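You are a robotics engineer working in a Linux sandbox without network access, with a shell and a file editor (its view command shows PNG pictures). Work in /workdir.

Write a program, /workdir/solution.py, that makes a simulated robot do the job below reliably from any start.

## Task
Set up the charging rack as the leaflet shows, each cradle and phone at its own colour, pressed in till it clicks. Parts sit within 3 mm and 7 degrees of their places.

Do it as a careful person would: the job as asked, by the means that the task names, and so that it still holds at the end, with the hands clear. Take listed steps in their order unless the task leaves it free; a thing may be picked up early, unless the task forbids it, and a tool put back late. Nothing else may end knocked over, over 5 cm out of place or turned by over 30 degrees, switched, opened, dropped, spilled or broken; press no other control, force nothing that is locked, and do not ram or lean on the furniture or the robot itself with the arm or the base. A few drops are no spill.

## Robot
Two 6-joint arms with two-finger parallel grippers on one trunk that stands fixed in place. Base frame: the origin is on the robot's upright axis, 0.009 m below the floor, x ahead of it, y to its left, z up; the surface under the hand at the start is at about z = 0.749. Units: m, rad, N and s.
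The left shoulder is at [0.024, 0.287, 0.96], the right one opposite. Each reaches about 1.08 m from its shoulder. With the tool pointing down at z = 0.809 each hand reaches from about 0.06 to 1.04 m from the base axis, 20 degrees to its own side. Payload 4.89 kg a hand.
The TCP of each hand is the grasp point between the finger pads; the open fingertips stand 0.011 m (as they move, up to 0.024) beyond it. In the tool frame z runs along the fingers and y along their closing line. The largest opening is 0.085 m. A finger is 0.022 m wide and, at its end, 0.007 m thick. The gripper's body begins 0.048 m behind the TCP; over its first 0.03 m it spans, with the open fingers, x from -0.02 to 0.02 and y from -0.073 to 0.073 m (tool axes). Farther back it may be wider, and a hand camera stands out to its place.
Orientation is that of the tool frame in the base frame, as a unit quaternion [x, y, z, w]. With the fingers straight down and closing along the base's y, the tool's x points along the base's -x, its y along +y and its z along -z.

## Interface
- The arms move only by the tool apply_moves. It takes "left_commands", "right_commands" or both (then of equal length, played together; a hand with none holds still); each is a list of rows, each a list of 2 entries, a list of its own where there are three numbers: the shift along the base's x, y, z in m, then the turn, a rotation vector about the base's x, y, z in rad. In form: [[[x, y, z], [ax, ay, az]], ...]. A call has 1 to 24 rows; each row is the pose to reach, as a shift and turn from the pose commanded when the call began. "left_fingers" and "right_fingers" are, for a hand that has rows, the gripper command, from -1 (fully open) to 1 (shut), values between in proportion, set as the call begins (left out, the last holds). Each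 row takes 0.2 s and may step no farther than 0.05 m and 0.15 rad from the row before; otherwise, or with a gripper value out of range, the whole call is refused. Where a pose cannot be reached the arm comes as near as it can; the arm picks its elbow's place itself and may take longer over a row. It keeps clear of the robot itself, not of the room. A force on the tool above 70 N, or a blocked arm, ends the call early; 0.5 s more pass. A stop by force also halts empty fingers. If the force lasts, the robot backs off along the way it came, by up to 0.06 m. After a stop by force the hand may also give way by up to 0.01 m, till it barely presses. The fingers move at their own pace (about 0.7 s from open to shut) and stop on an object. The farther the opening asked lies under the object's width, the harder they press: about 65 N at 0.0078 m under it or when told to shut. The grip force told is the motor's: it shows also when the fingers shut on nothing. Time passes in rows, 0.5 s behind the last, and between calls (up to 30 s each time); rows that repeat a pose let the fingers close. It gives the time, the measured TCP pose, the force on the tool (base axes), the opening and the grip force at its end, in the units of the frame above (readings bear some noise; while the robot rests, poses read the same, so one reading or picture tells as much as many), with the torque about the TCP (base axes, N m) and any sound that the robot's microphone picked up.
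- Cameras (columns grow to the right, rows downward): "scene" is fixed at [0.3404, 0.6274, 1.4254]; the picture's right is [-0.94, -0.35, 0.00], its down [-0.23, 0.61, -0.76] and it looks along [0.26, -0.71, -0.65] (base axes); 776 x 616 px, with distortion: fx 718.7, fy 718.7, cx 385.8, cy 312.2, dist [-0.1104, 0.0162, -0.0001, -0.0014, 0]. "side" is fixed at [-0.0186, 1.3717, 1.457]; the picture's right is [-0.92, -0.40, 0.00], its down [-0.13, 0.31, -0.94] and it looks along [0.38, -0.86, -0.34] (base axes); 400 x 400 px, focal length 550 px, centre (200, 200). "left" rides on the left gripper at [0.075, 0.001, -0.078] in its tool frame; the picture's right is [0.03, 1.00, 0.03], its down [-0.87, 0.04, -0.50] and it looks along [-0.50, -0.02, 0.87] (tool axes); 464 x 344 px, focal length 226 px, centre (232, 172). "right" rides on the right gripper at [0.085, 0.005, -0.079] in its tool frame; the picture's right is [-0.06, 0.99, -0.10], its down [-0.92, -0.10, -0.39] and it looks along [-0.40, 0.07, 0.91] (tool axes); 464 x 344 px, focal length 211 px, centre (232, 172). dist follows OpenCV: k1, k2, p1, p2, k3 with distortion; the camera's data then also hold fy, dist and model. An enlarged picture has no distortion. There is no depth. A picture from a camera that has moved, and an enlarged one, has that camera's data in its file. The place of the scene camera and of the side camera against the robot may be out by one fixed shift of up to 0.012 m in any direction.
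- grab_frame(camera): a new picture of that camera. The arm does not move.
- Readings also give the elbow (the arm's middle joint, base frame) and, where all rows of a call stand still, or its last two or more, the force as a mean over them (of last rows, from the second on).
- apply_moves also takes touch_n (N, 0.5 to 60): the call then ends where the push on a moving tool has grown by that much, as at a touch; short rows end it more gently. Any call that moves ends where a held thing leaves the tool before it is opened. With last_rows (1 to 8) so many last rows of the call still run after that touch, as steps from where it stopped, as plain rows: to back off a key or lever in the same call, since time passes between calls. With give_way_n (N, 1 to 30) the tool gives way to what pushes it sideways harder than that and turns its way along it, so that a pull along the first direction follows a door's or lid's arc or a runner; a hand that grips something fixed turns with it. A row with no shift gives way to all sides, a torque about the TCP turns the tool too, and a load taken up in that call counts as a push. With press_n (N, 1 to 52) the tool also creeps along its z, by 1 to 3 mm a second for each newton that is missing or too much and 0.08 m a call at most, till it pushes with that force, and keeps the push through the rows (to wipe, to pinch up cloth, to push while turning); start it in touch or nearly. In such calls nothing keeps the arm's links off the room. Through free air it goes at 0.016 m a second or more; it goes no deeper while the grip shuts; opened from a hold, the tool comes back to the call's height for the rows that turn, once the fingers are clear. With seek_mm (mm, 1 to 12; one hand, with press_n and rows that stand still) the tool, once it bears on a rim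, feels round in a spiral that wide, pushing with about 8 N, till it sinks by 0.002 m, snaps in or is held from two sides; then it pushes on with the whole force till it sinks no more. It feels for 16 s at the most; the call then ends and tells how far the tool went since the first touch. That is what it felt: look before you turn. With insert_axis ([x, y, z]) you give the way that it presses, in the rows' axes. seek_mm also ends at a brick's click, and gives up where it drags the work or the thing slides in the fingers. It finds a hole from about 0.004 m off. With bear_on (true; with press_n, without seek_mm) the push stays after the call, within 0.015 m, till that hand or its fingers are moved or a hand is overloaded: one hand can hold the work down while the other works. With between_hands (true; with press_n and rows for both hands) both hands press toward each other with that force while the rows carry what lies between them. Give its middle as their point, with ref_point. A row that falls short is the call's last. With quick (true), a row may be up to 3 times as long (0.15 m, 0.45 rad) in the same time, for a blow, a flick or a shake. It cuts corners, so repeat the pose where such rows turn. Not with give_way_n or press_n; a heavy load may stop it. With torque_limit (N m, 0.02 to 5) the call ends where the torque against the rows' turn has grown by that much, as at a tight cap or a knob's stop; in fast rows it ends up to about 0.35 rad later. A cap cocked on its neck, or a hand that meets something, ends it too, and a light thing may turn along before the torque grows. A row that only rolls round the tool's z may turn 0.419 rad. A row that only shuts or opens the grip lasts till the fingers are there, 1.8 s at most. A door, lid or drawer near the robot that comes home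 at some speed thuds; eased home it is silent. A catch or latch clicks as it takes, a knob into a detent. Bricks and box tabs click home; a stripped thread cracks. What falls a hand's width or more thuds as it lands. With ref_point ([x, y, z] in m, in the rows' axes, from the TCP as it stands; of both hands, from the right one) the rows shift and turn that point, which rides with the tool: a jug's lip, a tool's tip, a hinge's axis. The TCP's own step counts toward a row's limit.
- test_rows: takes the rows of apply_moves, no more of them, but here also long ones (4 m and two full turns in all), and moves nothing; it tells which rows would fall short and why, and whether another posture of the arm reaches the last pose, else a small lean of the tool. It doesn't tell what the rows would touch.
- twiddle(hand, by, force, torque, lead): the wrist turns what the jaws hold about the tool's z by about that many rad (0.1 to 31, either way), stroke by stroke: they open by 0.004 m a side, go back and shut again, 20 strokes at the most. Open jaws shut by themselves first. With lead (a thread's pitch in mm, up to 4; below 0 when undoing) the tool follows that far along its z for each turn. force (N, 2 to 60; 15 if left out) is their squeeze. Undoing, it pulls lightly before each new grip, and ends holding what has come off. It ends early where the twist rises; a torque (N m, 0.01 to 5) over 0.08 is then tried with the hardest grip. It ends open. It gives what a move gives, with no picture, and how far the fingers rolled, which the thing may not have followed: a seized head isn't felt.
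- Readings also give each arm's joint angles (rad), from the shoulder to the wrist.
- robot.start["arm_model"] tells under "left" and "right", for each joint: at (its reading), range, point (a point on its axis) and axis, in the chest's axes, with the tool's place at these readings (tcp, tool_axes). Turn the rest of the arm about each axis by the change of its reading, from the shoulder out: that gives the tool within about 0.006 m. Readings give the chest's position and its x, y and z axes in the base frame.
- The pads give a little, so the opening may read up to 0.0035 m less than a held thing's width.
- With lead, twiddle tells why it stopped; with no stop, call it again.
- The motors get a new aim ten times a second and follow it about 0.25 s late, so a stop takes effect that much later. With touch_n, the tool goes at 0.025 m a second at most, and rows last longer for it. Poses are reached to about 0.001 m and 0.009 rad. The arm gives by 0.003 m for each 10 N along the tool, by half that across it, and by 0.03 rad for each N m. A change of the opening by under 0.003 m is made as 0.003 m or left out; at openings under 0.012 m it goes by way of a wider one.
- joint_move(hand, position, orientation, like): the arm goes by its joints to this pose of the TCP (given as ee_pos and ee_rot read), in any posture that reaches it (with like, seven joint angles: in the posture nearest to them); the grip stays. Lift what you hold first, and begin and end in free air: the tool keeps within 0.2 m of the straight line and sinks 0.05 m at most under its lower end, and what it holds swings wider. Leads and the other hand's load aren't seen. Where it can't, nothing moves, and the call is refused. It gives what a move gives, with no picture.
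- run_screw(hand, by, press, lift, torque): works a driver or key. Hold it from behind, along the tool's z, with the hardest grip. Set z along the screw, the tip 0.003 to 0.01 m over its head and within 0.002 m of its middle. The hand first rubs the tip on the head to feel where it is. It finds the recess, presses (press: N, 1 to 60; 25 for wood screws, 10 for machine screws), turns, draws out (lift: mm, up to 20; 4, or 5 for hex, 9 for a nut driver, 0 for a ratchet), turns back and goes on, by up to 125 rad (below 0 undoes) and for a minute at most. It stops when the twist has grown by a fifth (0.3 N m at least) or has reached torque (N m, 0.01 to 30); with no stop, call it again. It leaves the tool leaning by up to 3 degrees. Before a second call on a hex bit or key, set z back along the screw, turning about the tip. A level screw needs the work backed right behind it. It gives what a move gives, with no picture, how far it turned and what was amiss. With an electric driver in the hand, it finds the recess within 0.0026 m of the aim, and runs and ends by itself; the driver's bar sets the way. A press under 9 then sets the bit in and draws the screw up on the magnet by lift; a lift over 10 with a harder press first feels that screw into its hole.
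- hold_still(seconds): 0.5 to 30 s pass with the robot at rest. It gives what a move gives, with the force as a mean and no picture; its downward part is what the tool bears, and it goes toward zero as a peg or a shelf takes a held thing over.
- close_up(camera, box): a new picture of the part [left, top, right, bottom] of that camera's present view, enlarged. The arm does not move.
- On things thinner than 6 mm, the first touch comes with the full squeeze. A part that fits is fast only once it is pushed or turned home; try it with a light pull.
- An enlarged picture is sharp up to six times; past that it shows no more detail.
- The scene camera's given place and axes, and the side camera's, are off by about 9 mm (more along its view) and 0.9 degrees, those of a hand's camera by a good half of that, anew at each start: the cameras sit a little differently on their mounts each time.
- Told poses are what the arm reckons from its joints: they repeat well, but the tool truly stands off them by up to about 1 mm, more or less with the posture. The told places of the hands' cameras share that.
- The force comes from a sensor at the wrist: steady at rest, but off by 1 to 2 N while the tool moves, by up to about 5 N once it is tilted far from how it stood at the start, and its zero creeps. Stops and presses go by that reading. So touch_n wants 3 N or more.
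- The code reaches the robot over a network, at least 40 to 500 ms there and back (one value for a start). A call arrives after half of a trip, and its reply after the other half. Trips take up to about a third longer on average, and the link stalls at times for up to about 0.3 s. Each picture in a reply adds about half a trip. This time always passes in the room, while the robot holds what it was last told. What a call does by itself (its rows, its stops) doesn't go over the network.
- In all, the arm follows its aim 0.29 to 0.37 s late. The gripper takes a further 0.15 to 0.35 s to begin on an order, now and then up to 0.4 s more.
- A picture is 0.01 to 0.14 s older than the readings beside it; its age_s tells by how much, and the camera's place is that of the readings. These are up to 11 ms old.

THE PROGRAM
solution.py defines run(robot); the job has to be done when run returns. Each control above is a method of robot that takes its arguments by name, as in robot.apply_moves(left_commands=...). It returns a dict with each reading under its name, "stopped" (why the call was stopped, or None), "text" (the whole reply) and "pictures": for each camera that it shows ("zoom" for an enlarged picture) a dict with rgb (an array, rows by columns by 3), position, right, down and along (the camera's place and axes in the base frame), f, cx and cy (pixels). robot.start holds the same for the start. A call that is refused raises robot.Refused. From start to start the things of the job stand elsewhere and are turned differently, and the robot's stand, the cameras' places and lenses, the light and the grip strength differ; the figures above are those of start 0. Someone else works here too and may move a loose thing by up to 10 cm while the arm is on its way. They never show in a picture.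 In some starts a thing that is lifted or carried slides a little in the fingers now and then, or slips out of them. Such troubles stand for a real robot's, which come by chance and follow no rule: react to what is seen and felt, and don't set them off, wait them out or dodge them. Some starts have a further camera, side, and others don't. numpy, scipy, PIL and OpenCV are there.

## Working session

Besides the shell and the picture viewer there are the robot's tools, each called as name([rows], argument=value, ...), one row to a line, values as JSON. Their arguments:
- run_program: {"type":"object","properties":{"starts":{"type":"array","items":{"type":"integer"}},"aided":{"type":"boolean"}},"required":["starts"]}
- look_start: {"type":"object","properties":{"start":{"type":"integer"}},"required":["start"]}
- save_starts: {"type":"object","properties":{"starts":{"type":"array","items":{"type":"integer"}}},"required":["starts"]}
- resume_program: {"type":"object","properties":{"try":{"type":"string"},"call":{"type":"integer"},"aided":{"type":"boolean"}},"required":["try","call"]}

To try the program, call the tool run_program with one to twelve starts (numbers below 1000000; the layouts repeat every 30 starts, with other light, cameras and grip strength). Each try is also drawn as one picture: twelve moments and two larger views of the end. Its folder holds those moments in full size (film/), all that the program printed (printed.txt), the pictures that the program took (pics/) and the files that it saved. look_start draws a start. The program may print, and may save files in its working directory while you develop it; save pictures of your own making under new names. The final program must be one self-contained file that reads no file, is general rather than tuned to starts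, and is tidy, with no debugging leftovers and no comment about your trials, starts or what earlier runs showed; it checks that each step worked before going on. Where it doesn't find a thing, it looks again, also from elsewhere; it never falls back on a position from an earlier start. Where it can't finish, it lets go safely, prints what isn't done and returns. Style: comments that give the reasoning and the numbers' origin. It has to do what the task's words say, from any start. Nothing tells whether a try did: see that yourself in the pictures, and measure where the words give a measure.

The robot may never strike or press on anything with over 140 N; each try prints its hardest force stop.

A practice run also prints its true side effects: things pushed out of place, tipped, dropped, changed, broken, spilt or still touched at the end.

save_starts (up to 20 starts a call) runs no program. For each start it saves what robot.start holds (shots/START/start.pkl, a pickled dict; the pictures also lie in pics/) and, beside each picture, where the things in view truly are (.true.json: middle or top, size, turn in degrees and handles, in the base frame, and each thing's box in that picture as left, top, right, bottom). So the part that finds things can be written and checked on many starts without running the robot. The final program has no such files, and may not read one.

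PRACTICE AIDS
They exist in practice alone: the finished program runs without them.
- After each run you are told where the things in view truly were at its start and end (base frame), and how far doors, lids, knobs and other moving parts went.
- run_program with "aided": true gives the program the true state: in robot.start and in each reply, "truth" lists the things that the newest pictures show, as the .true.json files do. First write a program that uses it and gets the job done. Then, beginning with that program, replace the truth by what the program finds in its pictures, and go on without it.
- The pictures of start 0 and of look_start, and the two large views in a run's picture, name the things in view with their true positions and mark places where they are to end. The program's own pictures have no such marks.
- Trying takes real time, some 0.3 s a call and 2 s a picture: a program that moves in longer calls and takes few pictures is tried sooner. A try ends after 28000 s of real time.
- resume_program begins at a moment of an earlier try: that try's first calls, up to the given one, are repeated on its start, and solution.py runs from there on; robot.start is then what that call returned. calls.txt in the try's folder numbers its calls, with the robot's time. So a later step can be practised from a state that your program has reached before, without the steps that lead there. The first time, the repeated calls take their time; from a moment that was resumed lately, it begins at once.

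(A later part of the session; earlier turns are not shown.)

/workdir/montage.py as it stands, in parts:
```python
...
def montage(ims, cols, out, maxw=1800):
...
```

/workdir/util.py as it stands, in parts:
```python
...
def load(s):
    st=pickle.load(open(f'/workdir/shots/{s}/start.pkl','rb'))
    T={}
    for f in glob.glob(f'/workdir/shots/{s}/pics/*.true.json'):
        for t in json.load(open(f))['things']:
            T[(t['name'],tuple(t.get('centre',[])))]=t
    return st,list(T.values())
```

View /workdir/tmp/a.png

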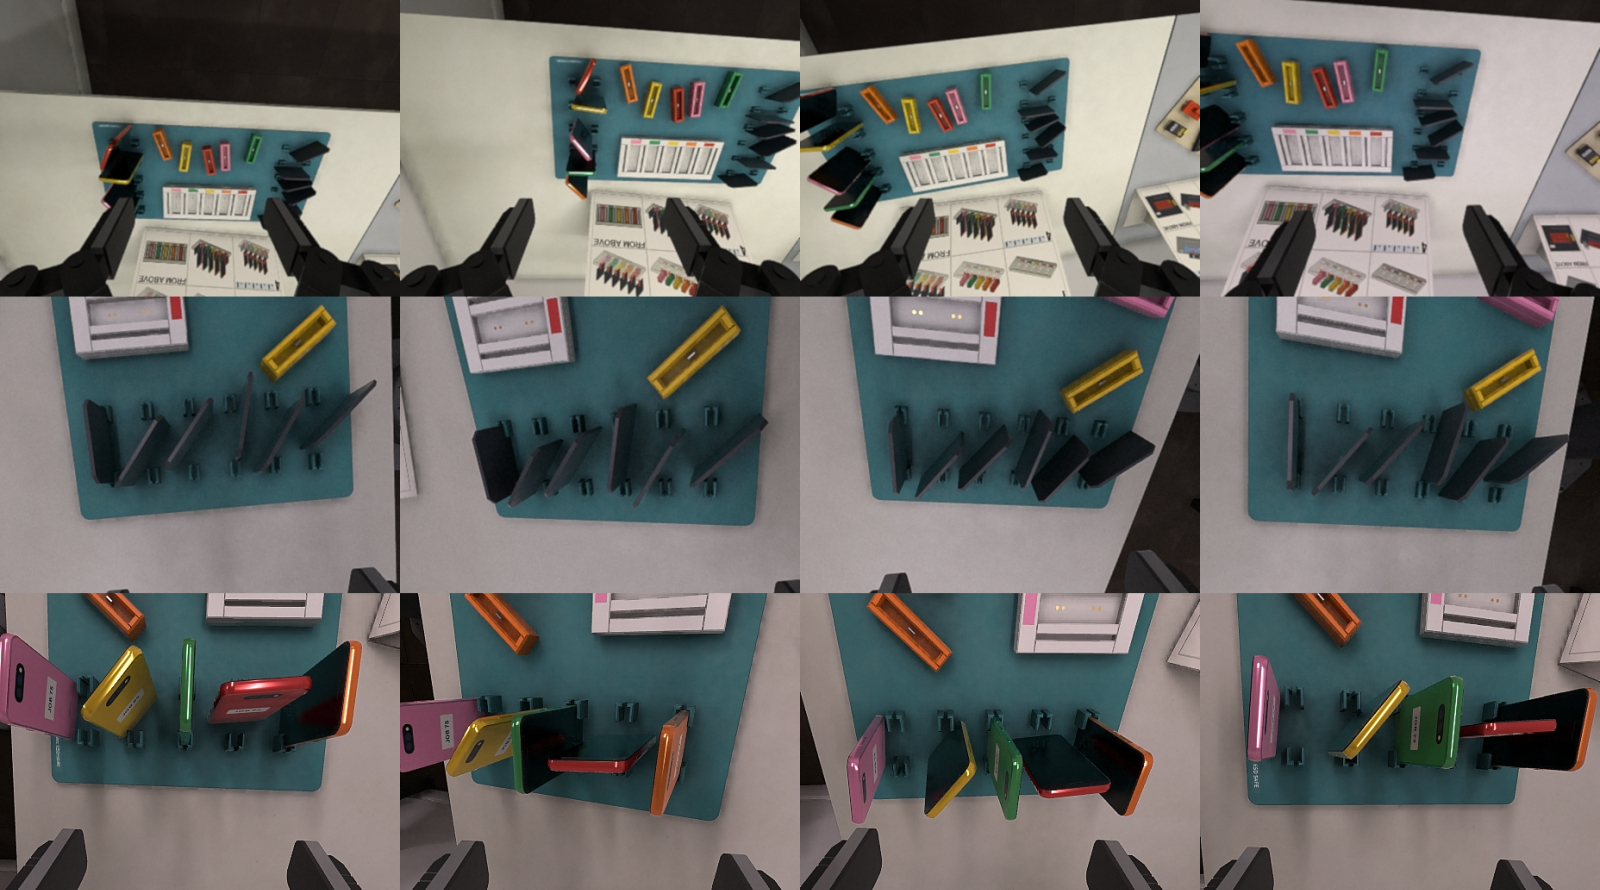

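```bash
cd /workdir && ls && wc -l src/*.py && cat src/a_head.py src/b_arm.py
```

```text
dev_collect.py
dev_common.py
mk.sh
montage.py
pics
runs
shots
solution.py
src
start0
t_cal.py
t_find.py
t_meas.py
tmp
util.py
  118 src/a_head.py
  196 src/b_arm.py
   30 src/c_view.py
  133 src/d_rack.py
   22 src/e_part.py
  113 src/g_plan.py
  149 src/h_job.py
  761 total
"""Set up the charging rack: cradles, then dividers, then phones, in the leaflet's order.

The seats catch a part from only about 1 mm off, while the cameras' told places are out by
5 to 12 mm. So each hand's camera is first calibrated on the rack's five colour labels. The
parts are then found by their outlines in many views. Each is looked at again just before it
is taken, and is measured in the fingers, against the rack, just before it goes in: the rack
stands loose, and parts may be moved, slide or fall.

Poses are 4 x 4 matrices in the base frame; units are m, rad and N.
"""
import itertools

import cv2
import numpy as np
from numpy.linalg import inv, norm
from scipy import ndimage
from scipy.optimize import least_squares
from scipy.spatial.transform import Rotation

UP = np.array([0.0, 0.0, 1.0])
TOOL_DOWN = np.diag([-1.0, 1.0, -1.0])
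TABLE_GUESS = 0.749  # from the task's text, good to about 0.012; only the first look uses it

# The kit, as measured in rectified close-ups. All of it shares one scale factor, which differs
# by some percent from kit to kit and is read off the labels' spacing. The rack's frame has its
# origin on the mat under the rack's middle, x away from the labels and y to the left.
PITCH = 0.048
RACK_SIZE = np.array([0.116, 0.267, 0.020])
LABEL_SIZE = np.array([0.011, 0.028])
LABEL_X = -0.0492
BAY_DEPTH = 0.008     # the bays and the dividers' slots alike
POCKET_DEPTH = 0.012  # a cradle's pocket
# A part's frame has x across its thickness (out of a phone's screen), y along it and z up.
PART_SIZE = {'cradle': (0.024, 0.080, 0.024), 'divider': (0.004, 0.080, 0.060),
             'phone': (0.009, 0.064, 0.132)}
DIVIDER_CUT = 0.008   # a divider's two upper corners are cut off
PHONE_CORNER = 0.009

FULL_OPENING = 0.085


class Trouble(Exception):
    """A step did not work out."""


# ---------------------------------------------------------------------------------- geometry

def unit(vector):
    return vector / norm(vector, axis=-1, keepdims=True)


def turn(rotation_vector):
    return Rotation.from_rotvec(rotation_vector).as_matrix()


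def turn_between(start, end):
    """The rotation vector, in base axes, that takes one pose's axes to another's."""
    return Rotation.from_matrix(end[..., :3, :3] @ start[:3, :3].T).as_rotvec()


def make_pose(position, axes=np.eye(3)):
    pose = np.eye(4)
    pose[:3, :3], pose[:3, 3] = axes, position
    return pose


def shifted(pose, shift):
    pose = pose.copy()
    pose[..., :3, 3] += shift
    return pose


def transform(pose, points):
    return np.asarray(points) @ pose[:3, :3].T + pose[:3, 3]


def wrap(angle):
    return (angle + np.pi) % (2 * np.pi) - np.pi


def level_grid(pose, half_x, half_y, step):
    """Points that cover a rectangle in a pose's x-y plane, rows along x and columns along y."""
    rows, columns = (np.arange(-round(half / step), round(half / step) + 1) * step
                     for half in (half_x, half_y))
    return pose[:3, 3] + rows[:, None, None] * pose[:3, 0] + columns[:, None] * pose[:3, 1]


def box_corners(pose, half):
    return transform(pose, np.array(list(itertools.product((-1, 1), repeat=3))) * half)


def box_gap(poses, half, other_pose, other_half):
    """How far a box, at each of many poses, at least stays from another; below 0 they overlap.

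    By the separating axis theorem: the widest gap along the boxes' axes and their cross products.
    """
    local = inv(other_pose) @ poses
    own = local[:, :3, :3].swapaxes(1, 2)
    crossed = np.cross(own[:, :, None], np.eye(3)).reshape(-1, 9, 3)
    axes = unit(np.concatenate([own, np.broadcast_to(np.eye(3), own.shape), crossed + 1e-9], 1))
    apart = np.abs(axes @ local[:, :3, 3:])[..., 0]
    return (apart - np.abs(axes) @ other_half - np.abs(axes @ local[:, :3, :3]) @ half).max(1)


def clearance(tools, carried, obstacles):
    """For each tool pose, the least gap between boxes that ride on the tool and standing ones."""
    least = np.full(len(tools), 0.05)
    for pose, half in carried:
        poses = tools @ pose
        for other_pose, other_half in obstacles:
            beyond = np.abs(transform(inv(other_pose), poses[:, :3, 3])) - other_half
            near = norm(np.maximum(beyond, 0), axis=1) - norm(half) < least
            if near.any():
                gap = box_gap(poses[near], half, other_pose, other_half)
                least[near] = np.minimum(least[near], gap)
    return least


# ------------------------------------------------------------------------------------- robot

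def tip_reach(opening):
    """How far the fingertips stand beyond the TCP. They swing on links of 0.057 m, which gives
    the task's figures: 0.011 m open and 0.024 m shut."""
    return np.sqrt(0.057 ** 2 - (opening / 2 - 0.005) ** 2) - 0.0323


def told_pose(picture):
    axes = np.column_stack([picture['right'], picture['down'], picture['along']])
    return make_pose(picture['position'], Rotation.from_matrix(axes).as_matrix())


class Arm:
    """One arm with its gripper and camera."""

    def __init__(self, robot, name):
        self.robot, self.name = robot, name
        self.side = 1 if name == 'left' else -1
        self.reading = robot.start
        self.sounds = []
        self.lens = robot.start['pictures'][name]
        self.mount = inv(self.tool) @ told_pose(self.lens)
        self.mount_error = np.eye(4)
        self.palette = None

        model = robot.start['arm_model'][name]
        points, axes = np.array(model['point']), np.array(model['axis'])
        self.shoulder = points[0] + robot.start['chest position']
        self.length = sum(norm(np.cross(points[b] - points[a], axes[3])) for a, b in ((1, 3), (3, 4)))
        self.wrist_aside = abs((points[6] - points[0]) @ axes[3])
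        self.wrist_ahead = abs((points[6] - points[5]) @ axes[5])
        self.hand_length = abs((model['tcp'] - points[5]) @ axes[6])
        self.roll_limit = model['range'][6][1]

    @property
    def tool(self):
        return make_pose(self.reading[self.name + '_ee_pos'],
                         Rotation.from_quat(self.reading[self.name + '_ee_rot']).as_matrix())

    @property
    def opening(self):
        return self.reading[self.name + '_width']

    @property
    def upward_force(self):
        return self.reading[self.name + '_force'][2]

    def boxes(self, opening, held=None):
        """The hand's shape in the tool frame, from pictures of it and from touching an edge with
        it. With a held width, the fingers' boxes take in their way there."""
        outer = opening / 2
        inner = outer if held is None else held / 2
        tip, root, widest = tip_reach(2 * inner), tip_reach(opening) - 0.038, 0.063 + 0.3 * outer
        finger = [(0.011, outer + 0.0075, root, tip),                     # pad
                  (0.0075, outer + 0.0142, root, tip - 0.006),            # its backing
                  (0.015, outer + 0.034, -0.048, tip - 0.038),            # knuckle
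                  (0.015, (outer + 0.034 + widest) / 2, -0.06, tip - 0.05)]  # outer link
        spans = [((-x, side * inner, back), (x, side * y, front))
                 for x, y, back, front in finger for side in (-1, 1)]
        lens = self.mount[:3, 3]
        spans += [((-0.02, -widest, -0.1), (0.02, widest, -0.048)),       # palm and drive links
                  ((-0.055, -0.04, -0.3), (0.04, 0.04, -0.082)),          # body and wrist
                  (lens - (0.045, 0.018, 0.04), lens + (0.015, 0.018, 0.0))]  # camera
        return [(make_pose(np.add(a, b) / 2), np.abs(np.subtract(b, a)) / 2) for a, b in spans]

    def posture(self, tool):
        """Closed-form inverse kinematics, as far as needed: the heading of the arm's plane, the
        length that upper arm and forearm have to spare, and the last joint's roll."""
        fingers = tool[..., :3, 2]
        wrist = tool[..., :3, 3] - self.hand_length * fingers - self.shoulder
        heading = (np.arctan2(wrist[..., 1], wrist[..., 0]) + self.side * np.arcsin(
            np.minimum(self.wrist_aside / norm(wrist[..., :2], axis=-1), 1)))
        normal = np.stack([-np.sin(heading), np.cos(heading), 0 * heading], -1)
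        ahead = unit(np.cross(fingers, normal))
        span = wrist - self.wrist_ahead * ahead + self.side * self.wrist_aside * normal
        roll = np.arctan2(-(ahead * tool[..., :3, 1]).sum(-1), -(ahead * tool[..., :3, 0]).sum(-1))
        return heading, self.length - norm(span, axis=-1), roll

    def reaches(self, tool, spare=0.006):
        """With 0.006 m to spare the elbow is still bent by 0.24 rad and follows well."""
        _, slack, roll = self.posture(tool)
        return (slack > spare) & (slack < 0.6) & (np.abs(roll) < self.roll_limit - 0.1)

    def lean_and_yaw(self, tool):
        """A pose's turn as a lean from the vertical and a yaw, the yaw counted so that going
        from one to another never passes the wrist's stop."""
        axis = np.cross(-UP, tool[:3, 2])
        lean = axis * np.arctan2(norm(axis), -tool[2, 2]) / max(norm(axis), 1e-9)
        level = turn(-lean) @ tool[:3, :3]
        heading, _, roll = self.posture(tool)
        yaw = np.arctan2(-level[1, 0], -level[0, 0])
        return np.append(lean, heading + roll + wrap(yaw - heading - roll))

    def between(self, start, end, shares):
        """Poses at these shares of the way from one pose to another."""
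        first, last = (np.append(p[:3, 3], self.lean_and_yaw(p)) for p in (start, end))
        steps = first + np.outer(shares, last - first)
        return np.array([make_pose(s[:3], turn(s[3:6]) @ turn(s[6] * UP) @ TOOL_DOWN) for s in steps])

    def send(self, rows, **options):
        self.reading = self.robot.apply_moves(**{self.name + '_commands': rows}, **options)
        if 'heard' in self.reading:
            self.sounds += str(self.reading['heard']).replace(',', ' ').split()
        return self.reading['stopped']

    def follow(self, poses, **options):
        """Play poses as rows; gives the reason of a stop, or None. Rows count from the measured
        pose, so that each move also takes out what the one before fell short by."""
        origin = self.tool
        for chunk in np.array_split(poses, -(-len(poses) // 24)):
            rows = [[(p[:3, 3] - origin[:3, 3]).tolist(), turn_between(origin, p).tolist()]
                    for p in chunk]
            stopped = self.send(rows, **options)
            if stopped:
                return stopped
            origin = chunk[-1]
        return None

    def move(self, *waypoints, pace=1.0, rest=0):
        """Go through free air, easing in and out at each waypoint. Easing makes the longest row
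        1.5 times the mean, which at full pace stays under the limits of 0.05 m and 0.15 rad."""
        poses = [self.tool]
        for end in waypoints:
            change = self.lean_and_yaw(end) - self.lean_and_yaw(poses[-1])
            rows = max(norm(end[:3, 3] - poses[-1][:3, 3]) / 0.032,
                       (norm(change[:3]) + abs(change[3])) / 0.095)
            shares = np.linspace(0, 1, int(rows / pace) + 2)[1:]
            poses.extend(self.between(poses[-1], end, shares ** 2 * (3 - 2 * shares)))
        stopped = self.follow(np.array(poses[1:] + poses[-1:] * rest))
        if stopped:
            raise Trouble(stopped)

    def feel(self, end, force, step=0.003):
        """Go slowly towards a pose; tells whether something ended the way early."""
        rows = max(norm(end[:3, 3] - self.tool[:3, 3]) / step, norm(turn_between(self.tool, end)) / 0.05)
        shares = np.linspace(0, 1, int(rows) + 2)[1:]
        return self.follow(self.between(self.tool, end, shares), touch_n=force) is not None

    def nudge(self, rise):
        """Raise or lower the commanded pose, which under load is not the measured one."""
        return self.send([[[0, 0, rise * share], [0, 0, 0]] for share in (0.5, 1)])

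    def grip(self, opening):
        command = float(np.clip(1 - 2 * opening / FULL_OPENING, -1, 1))
        self.send([[[0, 0, 0], [0, 0, 0]]] * 3, **{self.name + '_fingers': command})

    def within_reach(self, tool):
        """The pose, drawn towards the shoulder as far as it takes to reach it."""
        inward = unit((self.shoulder - tool[:3, 3]) * (1, 1, 0))
        for _ in range(60):
            if self.posture(tool)[1] > 0.004:
                break
            tool = shifted(tool, 0.005 * inward)
        return tool

    def travel(self, end, height, **options):
        """Go to a pose with the TCP no lower than a height on the level part of the way."""
        ends = [self.within_reach(shifted(p, (height - p[2, 3]) * UP))
                for p in (self.tool, end) if p[2, 3] < height - 0.002]
        self.move(*ends, end, **options)

    def viewing_pose(self, target, eye, yaw):
        """A tool pose that has the camera at or near an eye point, looking at a target.

        The part of the picture that the fingers leave free has its middle about 0.26 rad from the
        tool's z, so that ray is aimed. The roll about it is the reachable one nearest to the yaw.
        """
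        rolls = np.linspace(-np.pi, np.pi, 72, endpoint=False)
        inward = unit((self.shoulder - eye) * (1, 1, 0))
        for retreat in np.arange(0, 0.5, 0.02):
            place = eye + retreat * inward
            ray = unit(target - place)
            across = unit(np.cross(ray, -turn(yaw * UP)[:, 0]))
            axes = (turn(rolls[:, None] * ray) @ np.column_stack([np.cross(across, ray), across, ray])
                    @ turn([0, 0.26, 0]))
            tools = np.array([make_pose(place - a @ self.mount[:3, 3], a) for a in axes])
            cost = np.where(self.reaches(tools, 0.01), np.abs(rolls), np.inf)
            if cost.min() < 0.3 + 5 * retreat:
                return tools[cost.argmin()]
        raise Trouble('the %s camera cannot be brought to bear' % self.name)

    def picture(self, points=None):
        """A view from this hand's camera: the whole, or enlarged so that it just holds the points."""
        if points is not None:
            whole = View(self, self.lens, told=self.tool @ self.mount)
            pixels, size = whole.project(points), np.array(whole.rgb.shape[1::-1])
            share = max((np.ptp(pixels, axis=0) / size).max(), 1 / 4)
            if share < 0.9:
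                corner = (pixels.min(0) + pixels.max(0) - share * size) / 2
                corner = np.clip(corner, 0, (1 - share) * size)
                box = [int(v) for v in (*corner, *(corner + share * size))]
                return View(self, self.robot.close_up(camera=self.name, box=box)['pictures']['zoom'])
        return View(self, self.robot.grab_frame(camera=self.name)['pictures'][self.name])
```

```bash
cd /workdir && cat src/c_view.py src/d_rack.py src/e_part.py
```

```text
# ---------------------------------------------------------------------------------- pictures

class View:
    """A picture from a hand's camera, with where it was taken from."""

    def __init__(self, arm, picture, told=None):
        self.arm, self.opening = arm, arm.opening
        self.rgb = picture['rgb'].astype(np.float32)
        self.focal = picture['f']
        self.centre = np.array([picture['cx'], picture['cy']]) - 0.5  # pixel centres at integers
        self.told = told_pose(picture) if told is None else told

    @property
    def pose(self):
        return self.told @ self.arm.mount_error

    def project(self, points):
        local = transform(inv(self.pose), points)
        return self.centre + self.focal * local[..., :2] / np.maximum(local[..., 2:], 0.005)

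    def sample(self, image, points, outside=0.0):
        """An image of this view's size, read where a two-dimensional array of points appears."""
        return read_pixels(image, self.project(points), outside)


def read_pixels(image, pixels, outside=0.0):
    return cv2.remap(image, pixels.astype(np.float32), None, cv2.INTER_LINEAR,
                     borderMode=cv2.BORDER_CONSTANT, borderValue=(outside,) * 4)


# ---------------------------------------------------------------------------------- the rack

def find_label_row(view, height):
    """The pose of the labels' row and their pitch, or None: five tinted patches on white, of the
    labels' size and evenly spaced. Those in the leaflet's drawings are far smaller."""
    step = 0.001
    under = make_pose([*(view.pose[:2, 3] + 0.1 * view.pose[:2, 2]), height])
    grid = level_grid(under, 0.35, 0.35, step)
    plan = cv2.GaussianBlur(view.sample(view.rgb, grid), (0, 0), 1)
    # Closing over more than a label's width paints it over with the white beside it.
    white = cv2.morphologyEx(plan, cv2.MORPH_CLOSE, cv2.getStructuringElement(cv2.MORPH_ELLIPSE, (19, 19)))
    tint = np.ptp(plan / (white + 5), axis=2)
    for threshold in (0.2, 0.13, 0.28):  # pink, the palest label, has a tint of about 0.35
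        tinted = cv2.morphologyEx(np.uint8(tint > threshold), cv2.MORPH_OPEN, np.ones((5, 5)))
        _, _, stats, centres = cv2.connectedComponentsWithStats(tinted)
        area = stats[:, cv2.CC_STAT_AREA] * step ** 2 / LABEL_SIZE.prod()
        spots = grid[0, 0, :2] + step * centres[(area > 0.4) & (area < 1.7), ::-1]
        for first, last in itertools.combinations(spots, 2):
            pitch = norm(last - first) / 4
            if not 0.8 < pitch / PITCH < 1.15:
                continue
            if norm(np.linspace(first, last, 5)[:, None] - spots, axis=2).min(1).max() < 0.003:
                along = np.append(unit(last - first), 0)
                rows = [make_pose([*(first + last) / 2, height], np.column_stack([np.cross(y, UP), y, UP]))
                        for y in (along, -along)]
                # The rack's white body lies behind its labels, the dark mat in front of them.
                behind = [view.sample(view.rgb, level_grid(row @ make_pose([0.03, 0, 0]), 0.01, 0.1, 0.005))
                          for row in rows]
                return rows[np.argmax([b.mean() for b in behind])], pitch
    return None


def measure_label(view, pose, scale):
    """A label's middle, its colour and the white round it, from a guess within about 3 mm; None
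    if it is not there whole. The middle is the centroid of its tint, which shadows hardly move."""
    size, step = LABEL_SIZE * scale, 0.00025
    patch = level_grid(np.eye(4), *(size / 2 + 0.002), step)  # the white rim is 0.0027 wide
    beyond = (np.abs(patch[..., :2]) - size / 2).max(2)
    for _ in range(4):
        image = view.sample(view.rgb, transform(pose, patch))
        colour, white = np.median(image[beyond < -0.003], 0), np.median(image[beyond > 0.001], 0)
        tint = colour - white * (colour @ white) / (white @ white + 1)
        if norm(tint) < 0.08 * norm(colour) + 1:
            return None
        cover = np.clip(2 * (image @ tint) / (tint @ tint) - 0.5, 0, 1)
        if not cover.any():
            return None
        shift = (patch * cover[..., None]).sum((0, 1)) / cover.sum()
        pose = pose @ make_pose(shift)
    if norm(shift) > 0.0002 or cover[beyond < -0.001].mean() < 0.93 or cover[beyond > 0.001].mean() > 0.1:
        return None
    return pose[:3, 3], colour, white


class Rack:
    """The rack's pose and scale, and the seats in it."""

    def __init__(self, row, pitch):
        self.scale = pitch / PITCH
        self.pose = row @ make_pose(-self.scale * np.array([LABEL_X, 0, RACK_SIZE[2]]))

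    @property
    def yaw(self):
        return np.arctan2(self.pose[1, 0], self.pose[0, 0])

    @property
    def box(self):
        half = self.scale * RACK_SIZE / 2
        return shifted(self.pose, half[2] * UP), half

    @property
    def labels(self):
        """The labels' middles, from right to left."""
        return self.point([[LABEL_X, (bay - 2) * PITCH, RACK_SIZE[2]] for bay in range(5)])

    def point(self, unscaled):
        return transform(self.pose, self.scale * np.asarray(unscaled))

    def seat(self, kind, index):
        """A seated part's pose, counting from the right. The leaflet has all screens face right."""
        foot = RACK_SIZE[2] - BAY_DEPTH
        if kind == 'phone':
            foot += PART_SIZE['cradle'][2] - POCKET_DEPTH
        y = (index - (2.5 if kind == 'divider' else 2)) * PITCH
        return make_pose(self.point([0, y, foot + PART_SIZE[kind][2] / 2]),
                         turn((self.yaw - np.pi / 2) * UP))

    def measure(self, view):
        """What measure_label gives, by bay, for each label that a view shows whole."""
        found = {bay: measure_label(view, make_pose(middle, self.pose[:3, :3]), self.scale)
                 for bay, middle in enumerate(self.labels)}
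        return {bay: label for bay, label in found.items() if label}

    def track(self, view):
        """Follow a small shift of the rack; tells whether enough labels were seen for that."""
        found = self.measure(view)
        if len(found) < 2:
            return False
        seen, known = np.array([label[0] for label in found.values()]), self.labels[list(found)]
        arms = known - known.mean(0)
        # The added 0.001 m^2 keeps the old yaw in part where only neighbouring labels show.
        spin = turn(UP * np.cross(arms, seen - seen.mean(0))[:, 2].sum() / ((arms ** 2).sum() + 0.001))
        change = make_pose(seen.mean(0) - spin @ known.mean(0), spin)
        if norm(transform(change, known) - seen, axis=1).max() > 0.001:
            return False
        self.pose = change @ self.pose
        return True


def calibrate(arm, sightings):
    """Fit the camera's true seat on the hand, and the rack, to the labels' pixels in many views."""
    guess = sightings[0][1]
    pixels = [(view, list(found), view.project([label[0] for label in found.values()]))
              for view, _, found in sightings]

    def apply(values):
        arm.mount_error = make_pose(values[:3], turn(values[3:6]))
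        return Rack(make_pose(values[6:9], turn(values[9] * UP)), values[10])

    def misses(values):
        labels = apply(values).labels
        # The task's text gives the mount's spread; a label's middle is good to about 0.15 px.
        prior = 0.15 * values[:6] / np.repeat([0.006, 0.01], 3)
        return np.concatenate([(view.project(labels[bays]) - seen).ravel()
                               for view, bays, seen in pixels] + [prior])

    start = np.r_[np.zeros(6), guess.labels[2], guess.yaw, guess.scale * PITCH]
    fit = least_squares(misses, start, x_scale=0.001, loss='soft_l1', f_scale=0.3)
    if np.median(np.abs(fit.fun)) > 0.5:
        raise Trouble('the %s camera could not be calibrated' % arm.name)
    return apply(fit.x)


# --------------------------------------------------------------------------------- the parts

class Part:
    """A cradle, divider or phone. Its colour is the index of the bay whose label it matches."""

    def __init__(self, kind, colour, scale, pose):
        self.kind, self.colour, self.scale, self.pose = kind, colour, scale, pose
        self.half = scale * np.array(PART_SIZE[kind]) / 2
        self.place = None  # its seat's index, once it sits there

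    def __str__(self):
        return self.kind if self.colour is None else '%s for bay %d from the right' % (self.kind, self.colour + 1)

    @property
    def box(self):
        return self.pose, self.half

    @property
    def top(self):
        return box_corners(*self.box)[:, 2].max()
```

```bash
cd /workdir && cat src/g_plan.py src/h_job.py; cat dev_common.py dev_collect.py mk.sh util.py montage.py
```

```text
# ---------------------------------------------------------------------------------- planning

# How deep the fingers should go: as far as the pads (0.038 m long) and the filled rack allow.
GRIP_DEPTH = {'cradle': 0.012, 'divider': 0.026, 'phone': 0.030}
# Parts are placed to about 0.0007 m and the tool to 0.0005 m.
LEAST_GAP = 0.0015
RELEASE_PLAY = 0.004


class Plan:
    """How to take a part: the arm, the tool's pose in the part's frame, and where it is to go."""

    def __init__(self, cost, arm, hold, width, opening, goal):
        self.cost, self.arm, self.hold, self.goal = cost, arm, hold, goal
        self.width, self.opening = width, opening


def holds_across(part, axis):
    """Tool poses in the part's frame that close along one of its axes, each with a cost that
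    grows as it leaves the best hold: upright, in the middle and at full depth."""
    closing = np.eye(3)[axis]
    down = unit(-part.pose[2, :3] * (1 - closing))
    along = np.cross(closing, down)
    height, length = np.abs(down) @ part.half, np.abs(along) @ part.half
    full_depth = min(GRIP_DEPTH[part.kind], 2 * height - 0.0008)
    holds, costs = [], []
    for flip, tilt, offset, share in itertools.product(
            (1, -1), np.radians([0, 15, -15, 30, -30, 45, -45]), (0, 0.2, -0.2, 0.4, -0.4, 0.6, -0.6),
            (1, 0.7, 0.45)):
        fingers = np.cos(tilt) * down + np.sin(tilt) * along
        depth = share * full_depth - 0.011 * abs(np.sin(tilt))  # a tilted pad's corner goes deeper
        tips = (depth - height) * down + (offset * length + depth / 2 * np.tan(tilt)) * along
        axes = np.column_stack([np.cross(flip * closing, fingers), flip * closing, fingers])
        holds.append(make_pose(tips - tip_reach(2 * part.half[axis]) * fingers, axes))
        costs.append(4 * tilt ** 2 + 2.5 * abs(offset) + 3 * (1 - share))
    return np.array(holds), np.array(costs)


def shortfall(value, enough):
    return np.clip(1 - value / enough, 0, None)


def best_plan(part, goals, arms, obstacles):
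    """The cheapest hold that is clear and within reach both where the part is and at one of the
    goals, or None. The first of the arms is preferred."""
    plans = []
    for axis in range(3):
        width = 2 * part.half[axis]
        if width > FULL_OPENING - 0.004 or abs(part.pose[2, axis]) > 0.72:
            continue
        all_holds, hold_costs = holds_across(part, axis)
        for rank, arm in enumerate(arms):
            def strain(tools):
                """Infinite unless the arm reaches these poses and 0.04 m above them."""
                raised = shifted(tools, 0.04 * UP)
                _, slack, roll = arm.posture(raised)
                return np.where(arm.reaches(tools) & arm.reaches(raised, 0.003) & (tools[:, 2, 2] < -0.6),
                                1.5 * shortfall(slack, 0.04) + 0.1 * np.abs(roll), np.inf)

            release = arm.boxes(min(width + 2 * RELEASE_PLAY, FULL_OPENING), width)
            goal_costs = np.array([strain(goal @ all_holds) for goal in goals]) + strain(part.pose @ all_holds)
            for goal, cost in zip(goals, goal_costs):
                tools = goal @ all_holds[np.isfinite(cost)]
                # From the robot's side the hand's camera sees the labels best.
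                cost[np.isfinite(cost)] += np.where(clearance(tools, release, obstacles) > LEAST_GAP,
                                                    0.5 * tools[:, 0, 0], np.inf)
            usable = np.isfinite(goal_costs.min(0))
            if not usable.any():
                continue
            holds, goal_costs = all_holds[usable], goal_costs[:, usable]
            # Wide faces square a part up between the pads; edges and ends do that less well.
            base = goal_costs.min(0) + hold_costs[usable] + rank + 1.5 * (axis == 1)
            for play in (0.005, 0.003):
                opening = min(width + 2 * play, FULL_OPENING)
                gap = clearance(part.pose @ holds, arm.boxes(opening, width), obstacles)
                cost = np.where(gap > LEAST_GAP, base + 3 * shortfall(gap, 0.006) + 2 * shortfall(play, 0.005), np.inf)
                best = cost.argmin()
                if np.isfinite(cost[best]):
                    plans.append(Plan(cost[best], arm, holds[best], width, opening,
                                      goals[goal_costs[:, best].argmin()]))
    return min(plans, key=lambda plan: plan.cost, default=None)


def carry_route(arm, start, end, carried, obstacles):
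    """Waypoints that lift a part and bring it to a pose, as low as leaves it 0.02 m of room (it
    may slide down in the fingers). Where the arm is too short to go over things, the part leaves
    its row, or enters the rack, sideways. Failing all, the route with the most room."""
    sideways = [0.08 * turn(angle * UP)[:, 0] for angle in np.arange(8) * np.pi / 4]
    lifted = shifted(start, 0.035 * UP)
    from_front = -0.09 * np.sign(end[0, 0]) * unit(end[:3, 0] * (1, 1, 0))
    best_room, best_route = -np.inf, None
    for way_out, way_in in itertools.product([None] + sideways, (None, from_front)):
        leave = [] if way_out is None else [lifted, shifted(lifted, way_out)]
        enter = [end] if way_in is None else [shifted(end, way_in), end]
        for height in max(lifted[2, 3], end[2, 3]) + np.arange(0, 0.2, 0.015):
            level = [shifted(p, (height - p[2, 3]) * UP) for p in (([start] + leave)[-1], enter[0])]
            route = leave + level + enter
            route = [p for p, before in zip(route, [start] + route) if norm(p - before) > 1e-6]
            if not arm.reaches(np.array(route), 0.003).all():
                break
            legs = [arm.between(a, b, np.linspace(0, 1, 30)) for a, b in (leave or level, level, (enter * 2)[:2])]
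            out_room, room, in_room = (clearance(leg, carried, obstacles).min() for leg in legs)
            # A straight slide past neighbours needs only a quarter of the room.
            room = min(room, 4 * out_room, 4 * in_room)
            if room > 0.02:
                return route
            if room > best_room:
                best_room, best_route = room, route
    if best_room < 0.006:
        raise Trouble('there is no clear way for it')
    return best_route


# ----------------------------------------------------------------------------------- the job

class Job:
    def __init__(self, robot):
        self.left, self.right = Arm(robot, 'left'), Arm(robot, 'right')
        self.rack = None
        self.mat = None  # the rack's pose at the start, which tells where the rest of the kit lies
        self.parts = []

    def other(self, arm):
        return self.left if arm is self.right else self.right

    @property
    def safe_height(self):
        """For the TCP: the fingertips then pass 0.04 m over a seated phone."""
        return (TABLE_GUESS if self.mat is None else self.mat[2, 3]) + 0.22

    def obstacles(self, without=None):
        table = shifted(self.mat, -0.104 * UP), np.array([1, 1, 0.1])
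        return [table, self.rack.box] + [part.box for part in self.parts if part is not without]

    def park(self, arm):
        """Out of the other arm's way: in front of its own shoulder, well above the table."""
        rest = make_pose([0.42, 0.42 * arm.side, TABLE_GUESS + 0.3], TOOL_DOWN)
        if norm(arm.tool[:3, 3] - rest[:3, 3]) > 0.01:
            arm.travel(rest, self.safe_height)

    def aim(self, arm, target, eye, yaw):
        # Three rows of rest let the arm settle; a picture is up to 0.14 s older than its pose.
        end = arm.viewing_pose(target, eye, yaw)
        arm.travel(end, min(self.safe_height, end[2, 3]), rest=3)

    def spot_rack(self):
        """A first, rough place of the rack. Each view from 0.4 m up takes in most of the table."""
        for arm in (self.right, self.left):
            self.park(self.other(arm))
            for x, y in ((0.66, 0), (0.8, -0.15), (0.8, 0.15), (0.5, 0.15), (0.5, -0.15), (0.66, 0.3 * arm.side)):
                target = np.array([x, y, TABLE_GUESS + RACK_SIZE[2]])
                self.aim(arm, target, target + (-0.12, 0, 0.4), 0)
                row = find_label_row(arm.picture(), target[2])
                if row:
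                    return Rack(*row)
        raise Trouble('the rack is nowhere to be seen')

    def calibrate_camera(self, arm, rough):
        """Rolling the hand shows the camera's offset across the tool, leaning it the offset along
        the tool, and shifting it along the rack the camera's own turn."""
        self.park(self.other(arm))
        sightings = []
        for eye, aside, yaw in (((-0.08, 0, 0.32), 0, 0), ((0, 0.06, 0.28), 0, -1.3), ((-0.06, 0.14, 0.27), 0, 0),
                                ((-0.06, 0.07, 0.28), 0.07, 0), ((-0.17, 0, 0.22), 0, 0), ((-0.02, 0, 0.22), 0, 0),
                                ((-0.06, -0.07, 0.28), -0.07, 0), ((-0.06, -0.14, 0.27), 0, 0), ((0, -0.06, 0.28), 0, 1.3)):
            middle, axes = rough.labels[2], rough.pose[:3, :3]
            self.aim(arm, middle + aside * axes[:, 1], middle + axes @ eye, rough.yaw + yaw)
            view = arm.picture(box_corners(make_pose(middle, axes), (0.05, 0.14, 0)))
            row = find_label_row(view, middle[2])
            found = Rack(*row).measure(view) if row else {}
            if len(found) >= 3:
                sightings.append((view, Rack(*row), found))
        if len(sightings) < 6:
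            raise Trouble('the %s camera does not see the labels well' % arm.name)
        return calibrate(arm, sightings)

    def look_round(self, centre):
        """Seven views of a spot on the mat from a ring above it, by the arm on that side."""
        side = transform(inv(self.mat), centre)[1]
        arm = self.left if (side if abs(side) > 0.12 else centre[1]) > 0 else self.right
        self.park(self.other(arm))
        arm.grip(FULL_OPENING)
        # The picture's long side goes along the rows, which run fore and aft at the mat's ends.
        yaw = np.arctan2(self.mat[1, 0], self.mat[0, 0]) + (arm.side * np.pi / 2 if abs(side) > 0.12 else 0)
        views = []
        for angle in np.arange(7) * 2 * np.pi / 7:
            ring = turn(yaw * UP) @ (0.09 * np.cos(angle), 0.13 * np.sin(angle), 0)
            eye = centre + ring + turn(yaw * UP) @ (-0.04, 0, 0.32)
            self.aim(arm, centre + 0.25 * ring + 0.03 * UP, eye, yaw)
            views.append(arm.picture(box_corners(make_pose(centre + 0.03 * UP, turn(yaw * UP)), (0.09, 0.17, 0.03))))
        return views

    def prepare(self):
        rough = self.spot_rack()
        self.rack = self.calibrate_camera(self.right, rough)
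        self.mat = self.rack.pose.copy()
        self.calibrate_camera(self.left, self.rack)

    def pick(self, part, plan):
        arm = plan.arm
        self.park(self.other(arm))
        arm.grip(plan.opening)
        tool = part.pose @ plan.hold
        tips = transform(tool, (0, 0, tip_reach(plan.opening)))
        rise = (part.top + 0.015 - tips[2]) * UP
        arm.travel(shifted(tool, rise), self.safe_height, rest=2)
        self.look_again(arm, part)
        arm.move(shifted(part.pose @ plan.hold, rise - 0.005 * UP))
        if arm.feel(part.pose @ plan.hold, 5, step=0.005):
            raise Trouble('the fingers met something on the way down')
        arm.grip(0)
        if abs(arm.opening - plan.width) > 0.0025:
            raise Trouble('the fingers did not close on it')

    def check_held(self, plan):
        if plan.arm.opening < plan.width - 0.0025:
            raise Trouble('it slipped out of the fingers')

    def insert(self, part, plan, index):
        arm = plan.arm
        depth = part.scale * (POCKET_DEPTH if part.kind == 'phone' else BAY_DEPTH)
        way_round = inv(self.rack.seat(part.kind, index)) @ plan.goal
        carried = arm.boxes(plan.width) + [(inv(plan.hold), part.half)]
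        hover = shifted(plan.goal @ plan.hold, (depth + 0.022) * UP)
        arm.move(*carry_route(arm, arm.tool, hover, carried, self.obstacles(part)), pace=0.8)
        for _ in range(4):
            self.check_held(plan)
            self.measure_held(part, plan)
            seated = self.rack.seat(part.kind, index) @ way_round @ plan.hold
            arm.sounds.clear()
            arm.move(shifted(seated, (depth + 0.008) * UP))
            arm.move(shifted(seated, (depth + 0.003) * UP))
            arm.feel(shifted(seated, -0.003 * UP), 7, step=0.002)
            proud = arm.tool[2, 3] - seated[2, 3]
            print('  proud %.1f' % (proud * 1000), arm.sounds)
            if proud < depth - 0.003:
                break
            arm.move(shifted(arm.tool, 0.02 * UP))
        else:
            raise Trouble('it does not go into its seat')
        self.press(arm, 12 if part.kind == 'divider' else 55)
        print('  pressed %.1f' % ((arm.tool[2, 3] - seated[2, 3]) * 1000), arm.sounds)
        arm.grip(plan.width + 2 * RELEASE_PLAY)
        part.pose, part.place = self.rack.seat(part.kind, index), index
        arm.move(shifted(arm.tool, 0.04 * UP))

    def press(self, arm, most):
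        """Push down in steps of about 8 N till a click or the most force, then ease off."""
        start = arm.tool[2, 3]
        for _ in range(14):
            missing = most - arm.upward_force
            if arm.sounds[-1:] == ['snap'] or missing < 2 or start - arm.tool[2, 3] > 0.004:
                break
            if arm.nudge(-np.clip(0.0003 * missing, 0.0015, 0.0035)):
                break
        print('  force', arm.upward_force)
        for _ in range(6):
            if arm.upward_force < 4:
                break
            arm.nudge(max(0.0003 * arm.upward_force, 0.0015))



# ---- development harness
import pickle, time, traceback
np.set_printoptions(precision=1, suppress=True, linewidth=200)
class Spy:
    def __init__(self, robot):
        self.r = robot; self.start = robot.start; self.Refused = robot.Refused; self.log = []; self.tag = ''; self.last = robot.start
        self.truth = robot.start.get('truth'); self.extra=None
    def __getattr__(self, name):
        def call(**kw):
            r = getattr(self.r, name)(**kw)
            if 't' in r: self.last = r
            if r.get('stopped') and 'as much as was asked' not in r['stopped']: print('   STOP', r.get('t'), r['stopped'])
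            if r.get('heard') and r['heard'] != 'snap': print('   HEARD', r.get('t'), r['heard'])
            for k, p in r['pictures'].items():
                self.truth = r.get('truth')
                self.log.append(dict(tag=self.tag, cam=kw['camera'], pic=p, truth=r.get('truth'), extra=self.extra, reading={k: v for k, v in self.last.items() if k not in ('pictures', 'truth', 'text')}))
            return r
        return call
    def save(self, **more):
        pickle.dump(dict(start=self.start, log=self.log, **more), open('log.pkl', 'wb'))
NAMES = ['pink', 'green', 'yellow', 'orange', 'red']
def true_pose(t):
    return make_pose(t['centre'], turn(np.radians(t['yaw']) * UP))
def true_parts(truth, scale):
    return [Part(t['name'].split()[1], NAMES.index(t['name'].split()[0]) if 'grey' not in t['name'] else None, scale, true_pose(t)) for t in truth]
def run(robot):
    spy = Spy(robot); job = Job(spy); t0=time.time()
    try:
        spy.tag = 'cal'; job.prepare()
        print(job.rack.pose[:3, 3] * 1000, job.rack.scale, job.right.mount_error[:3, 3] * 1000, job.left.mount_error[:3, 3] * 1000)
        for tag, c in (('divider', (-0.07, 0.22, 0)), ('phone', (-0.07, -0.22, 0)), ('cradle', (-0.15, 0, 0))):
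            spy.tag = tag; job.look_round(transform(job.mat, c))
    except Exception:
        traceback.print_exc(file=__import__('sys').stdout)
    print('real', time.time()-t0)
    spy.save(err={a.name: a.mount_error for a in (job.left, job.right)}, rack=job.rack and (job.rack.pose, job.rack.scale))
#!/bin/sh
# usage: mk.sh [dev file]  -> solution.py
cd /workdir
if [ -n "$1" ]; then cat src/*.py dev_common.py "$1" > solution.py; else cat src/*.py > solution.py; fi
python3 -c "import ast;ast.parse(open('solution.py').read())"
import json,pickle,glob,numpy as np
np.set_printoptions(precision=4,suppress=True,linewidth=200)
def load(s):
    st=pickle.load(open(f'/workdir/shots/{s}/start.pkl','rb'))
    T={}
    for f in glob.glob(f'/workdir/shots/{s}/pics/*.true.json'):
        for t in json.load(open(f))['things']:
            T[(t['name'],tuple(t.get('centre',[])))]=t
    return st,list(T.values())
import sys, cv2, numpy as np
def montage(ims, cols, out, maxw=1800):
    h=max(i.shape[0] for i in ims); w=max(i.shape[1] for i in ims)
    rows=(len(ims)+cols-1)//cols
    M=np.zeros((rows*h,cols*w,3),np.uint8)
    for k,i in enumerate(ims):
        if i.ndim==2: i=cv2.cvtColor(i,cv2.COLOR_GRAY2BGR)
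        r,c=divmod(k,cols); M[r*h:r*h+i.shape[0],c*w:c*w+i.shape[1]]=i
    if M.shape[1]>maxw:
        s=maxw/M.shape[1]; M=cv2.resize(M,None,fx=s,fy=s,interpolation=cv2.INTER_AREA)
    cv2.imwrite(out,M)
if __name__=='__main__':
    montage([cv2.imread(f) for f in sys.argv[3:]],int(sys.argv[2]),sys.argv[1])
```

View /workdir/start0/pics/000_scene.png

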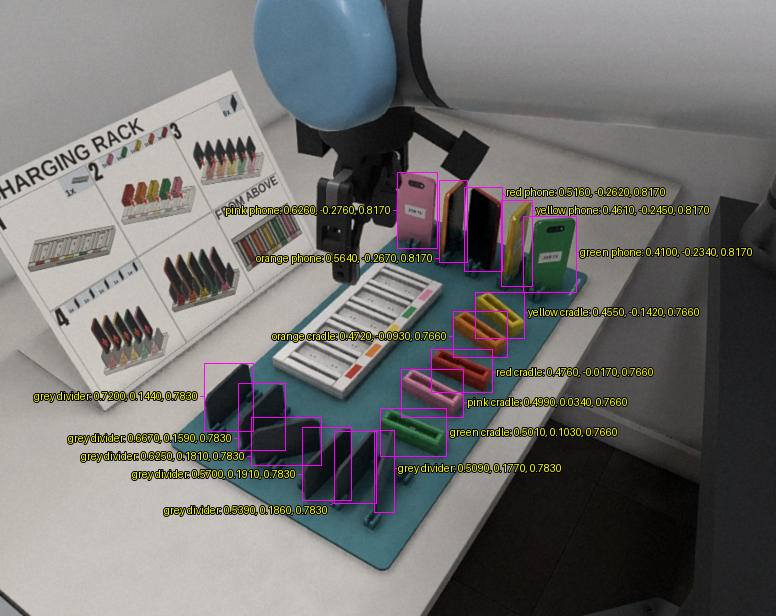

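```bash
cd /workdir && cat > t_show.py <<'EOF'
import sys,pickle,cv2,numpy as np
from montage import montage
L=pickle.load(open(sys.argv[1]+'/log.pkl','rb'))
tag=sys.argv[2]
ims=[e['pic']['rgb'][...,::-1] for e in L['log'] if e['tag'].startswith(tag)]
a,b=(int(sys.argv[3]),int(sys.argv[4])) if len(sys.argv)>4 else (0,12)
print(len(ims))
montage(ims[a:b],int(sys.argv[5]) if len(sys.argv)>5 else 4,'tmp/m.png',1856)
EOF
python3 t_show.py runs/009_start12 cal 0 8; ls runs
```

```text
12
002_start0
004_start0
005_start0
006_start0
007_start0
008_start0
009_start12
009_start3
```

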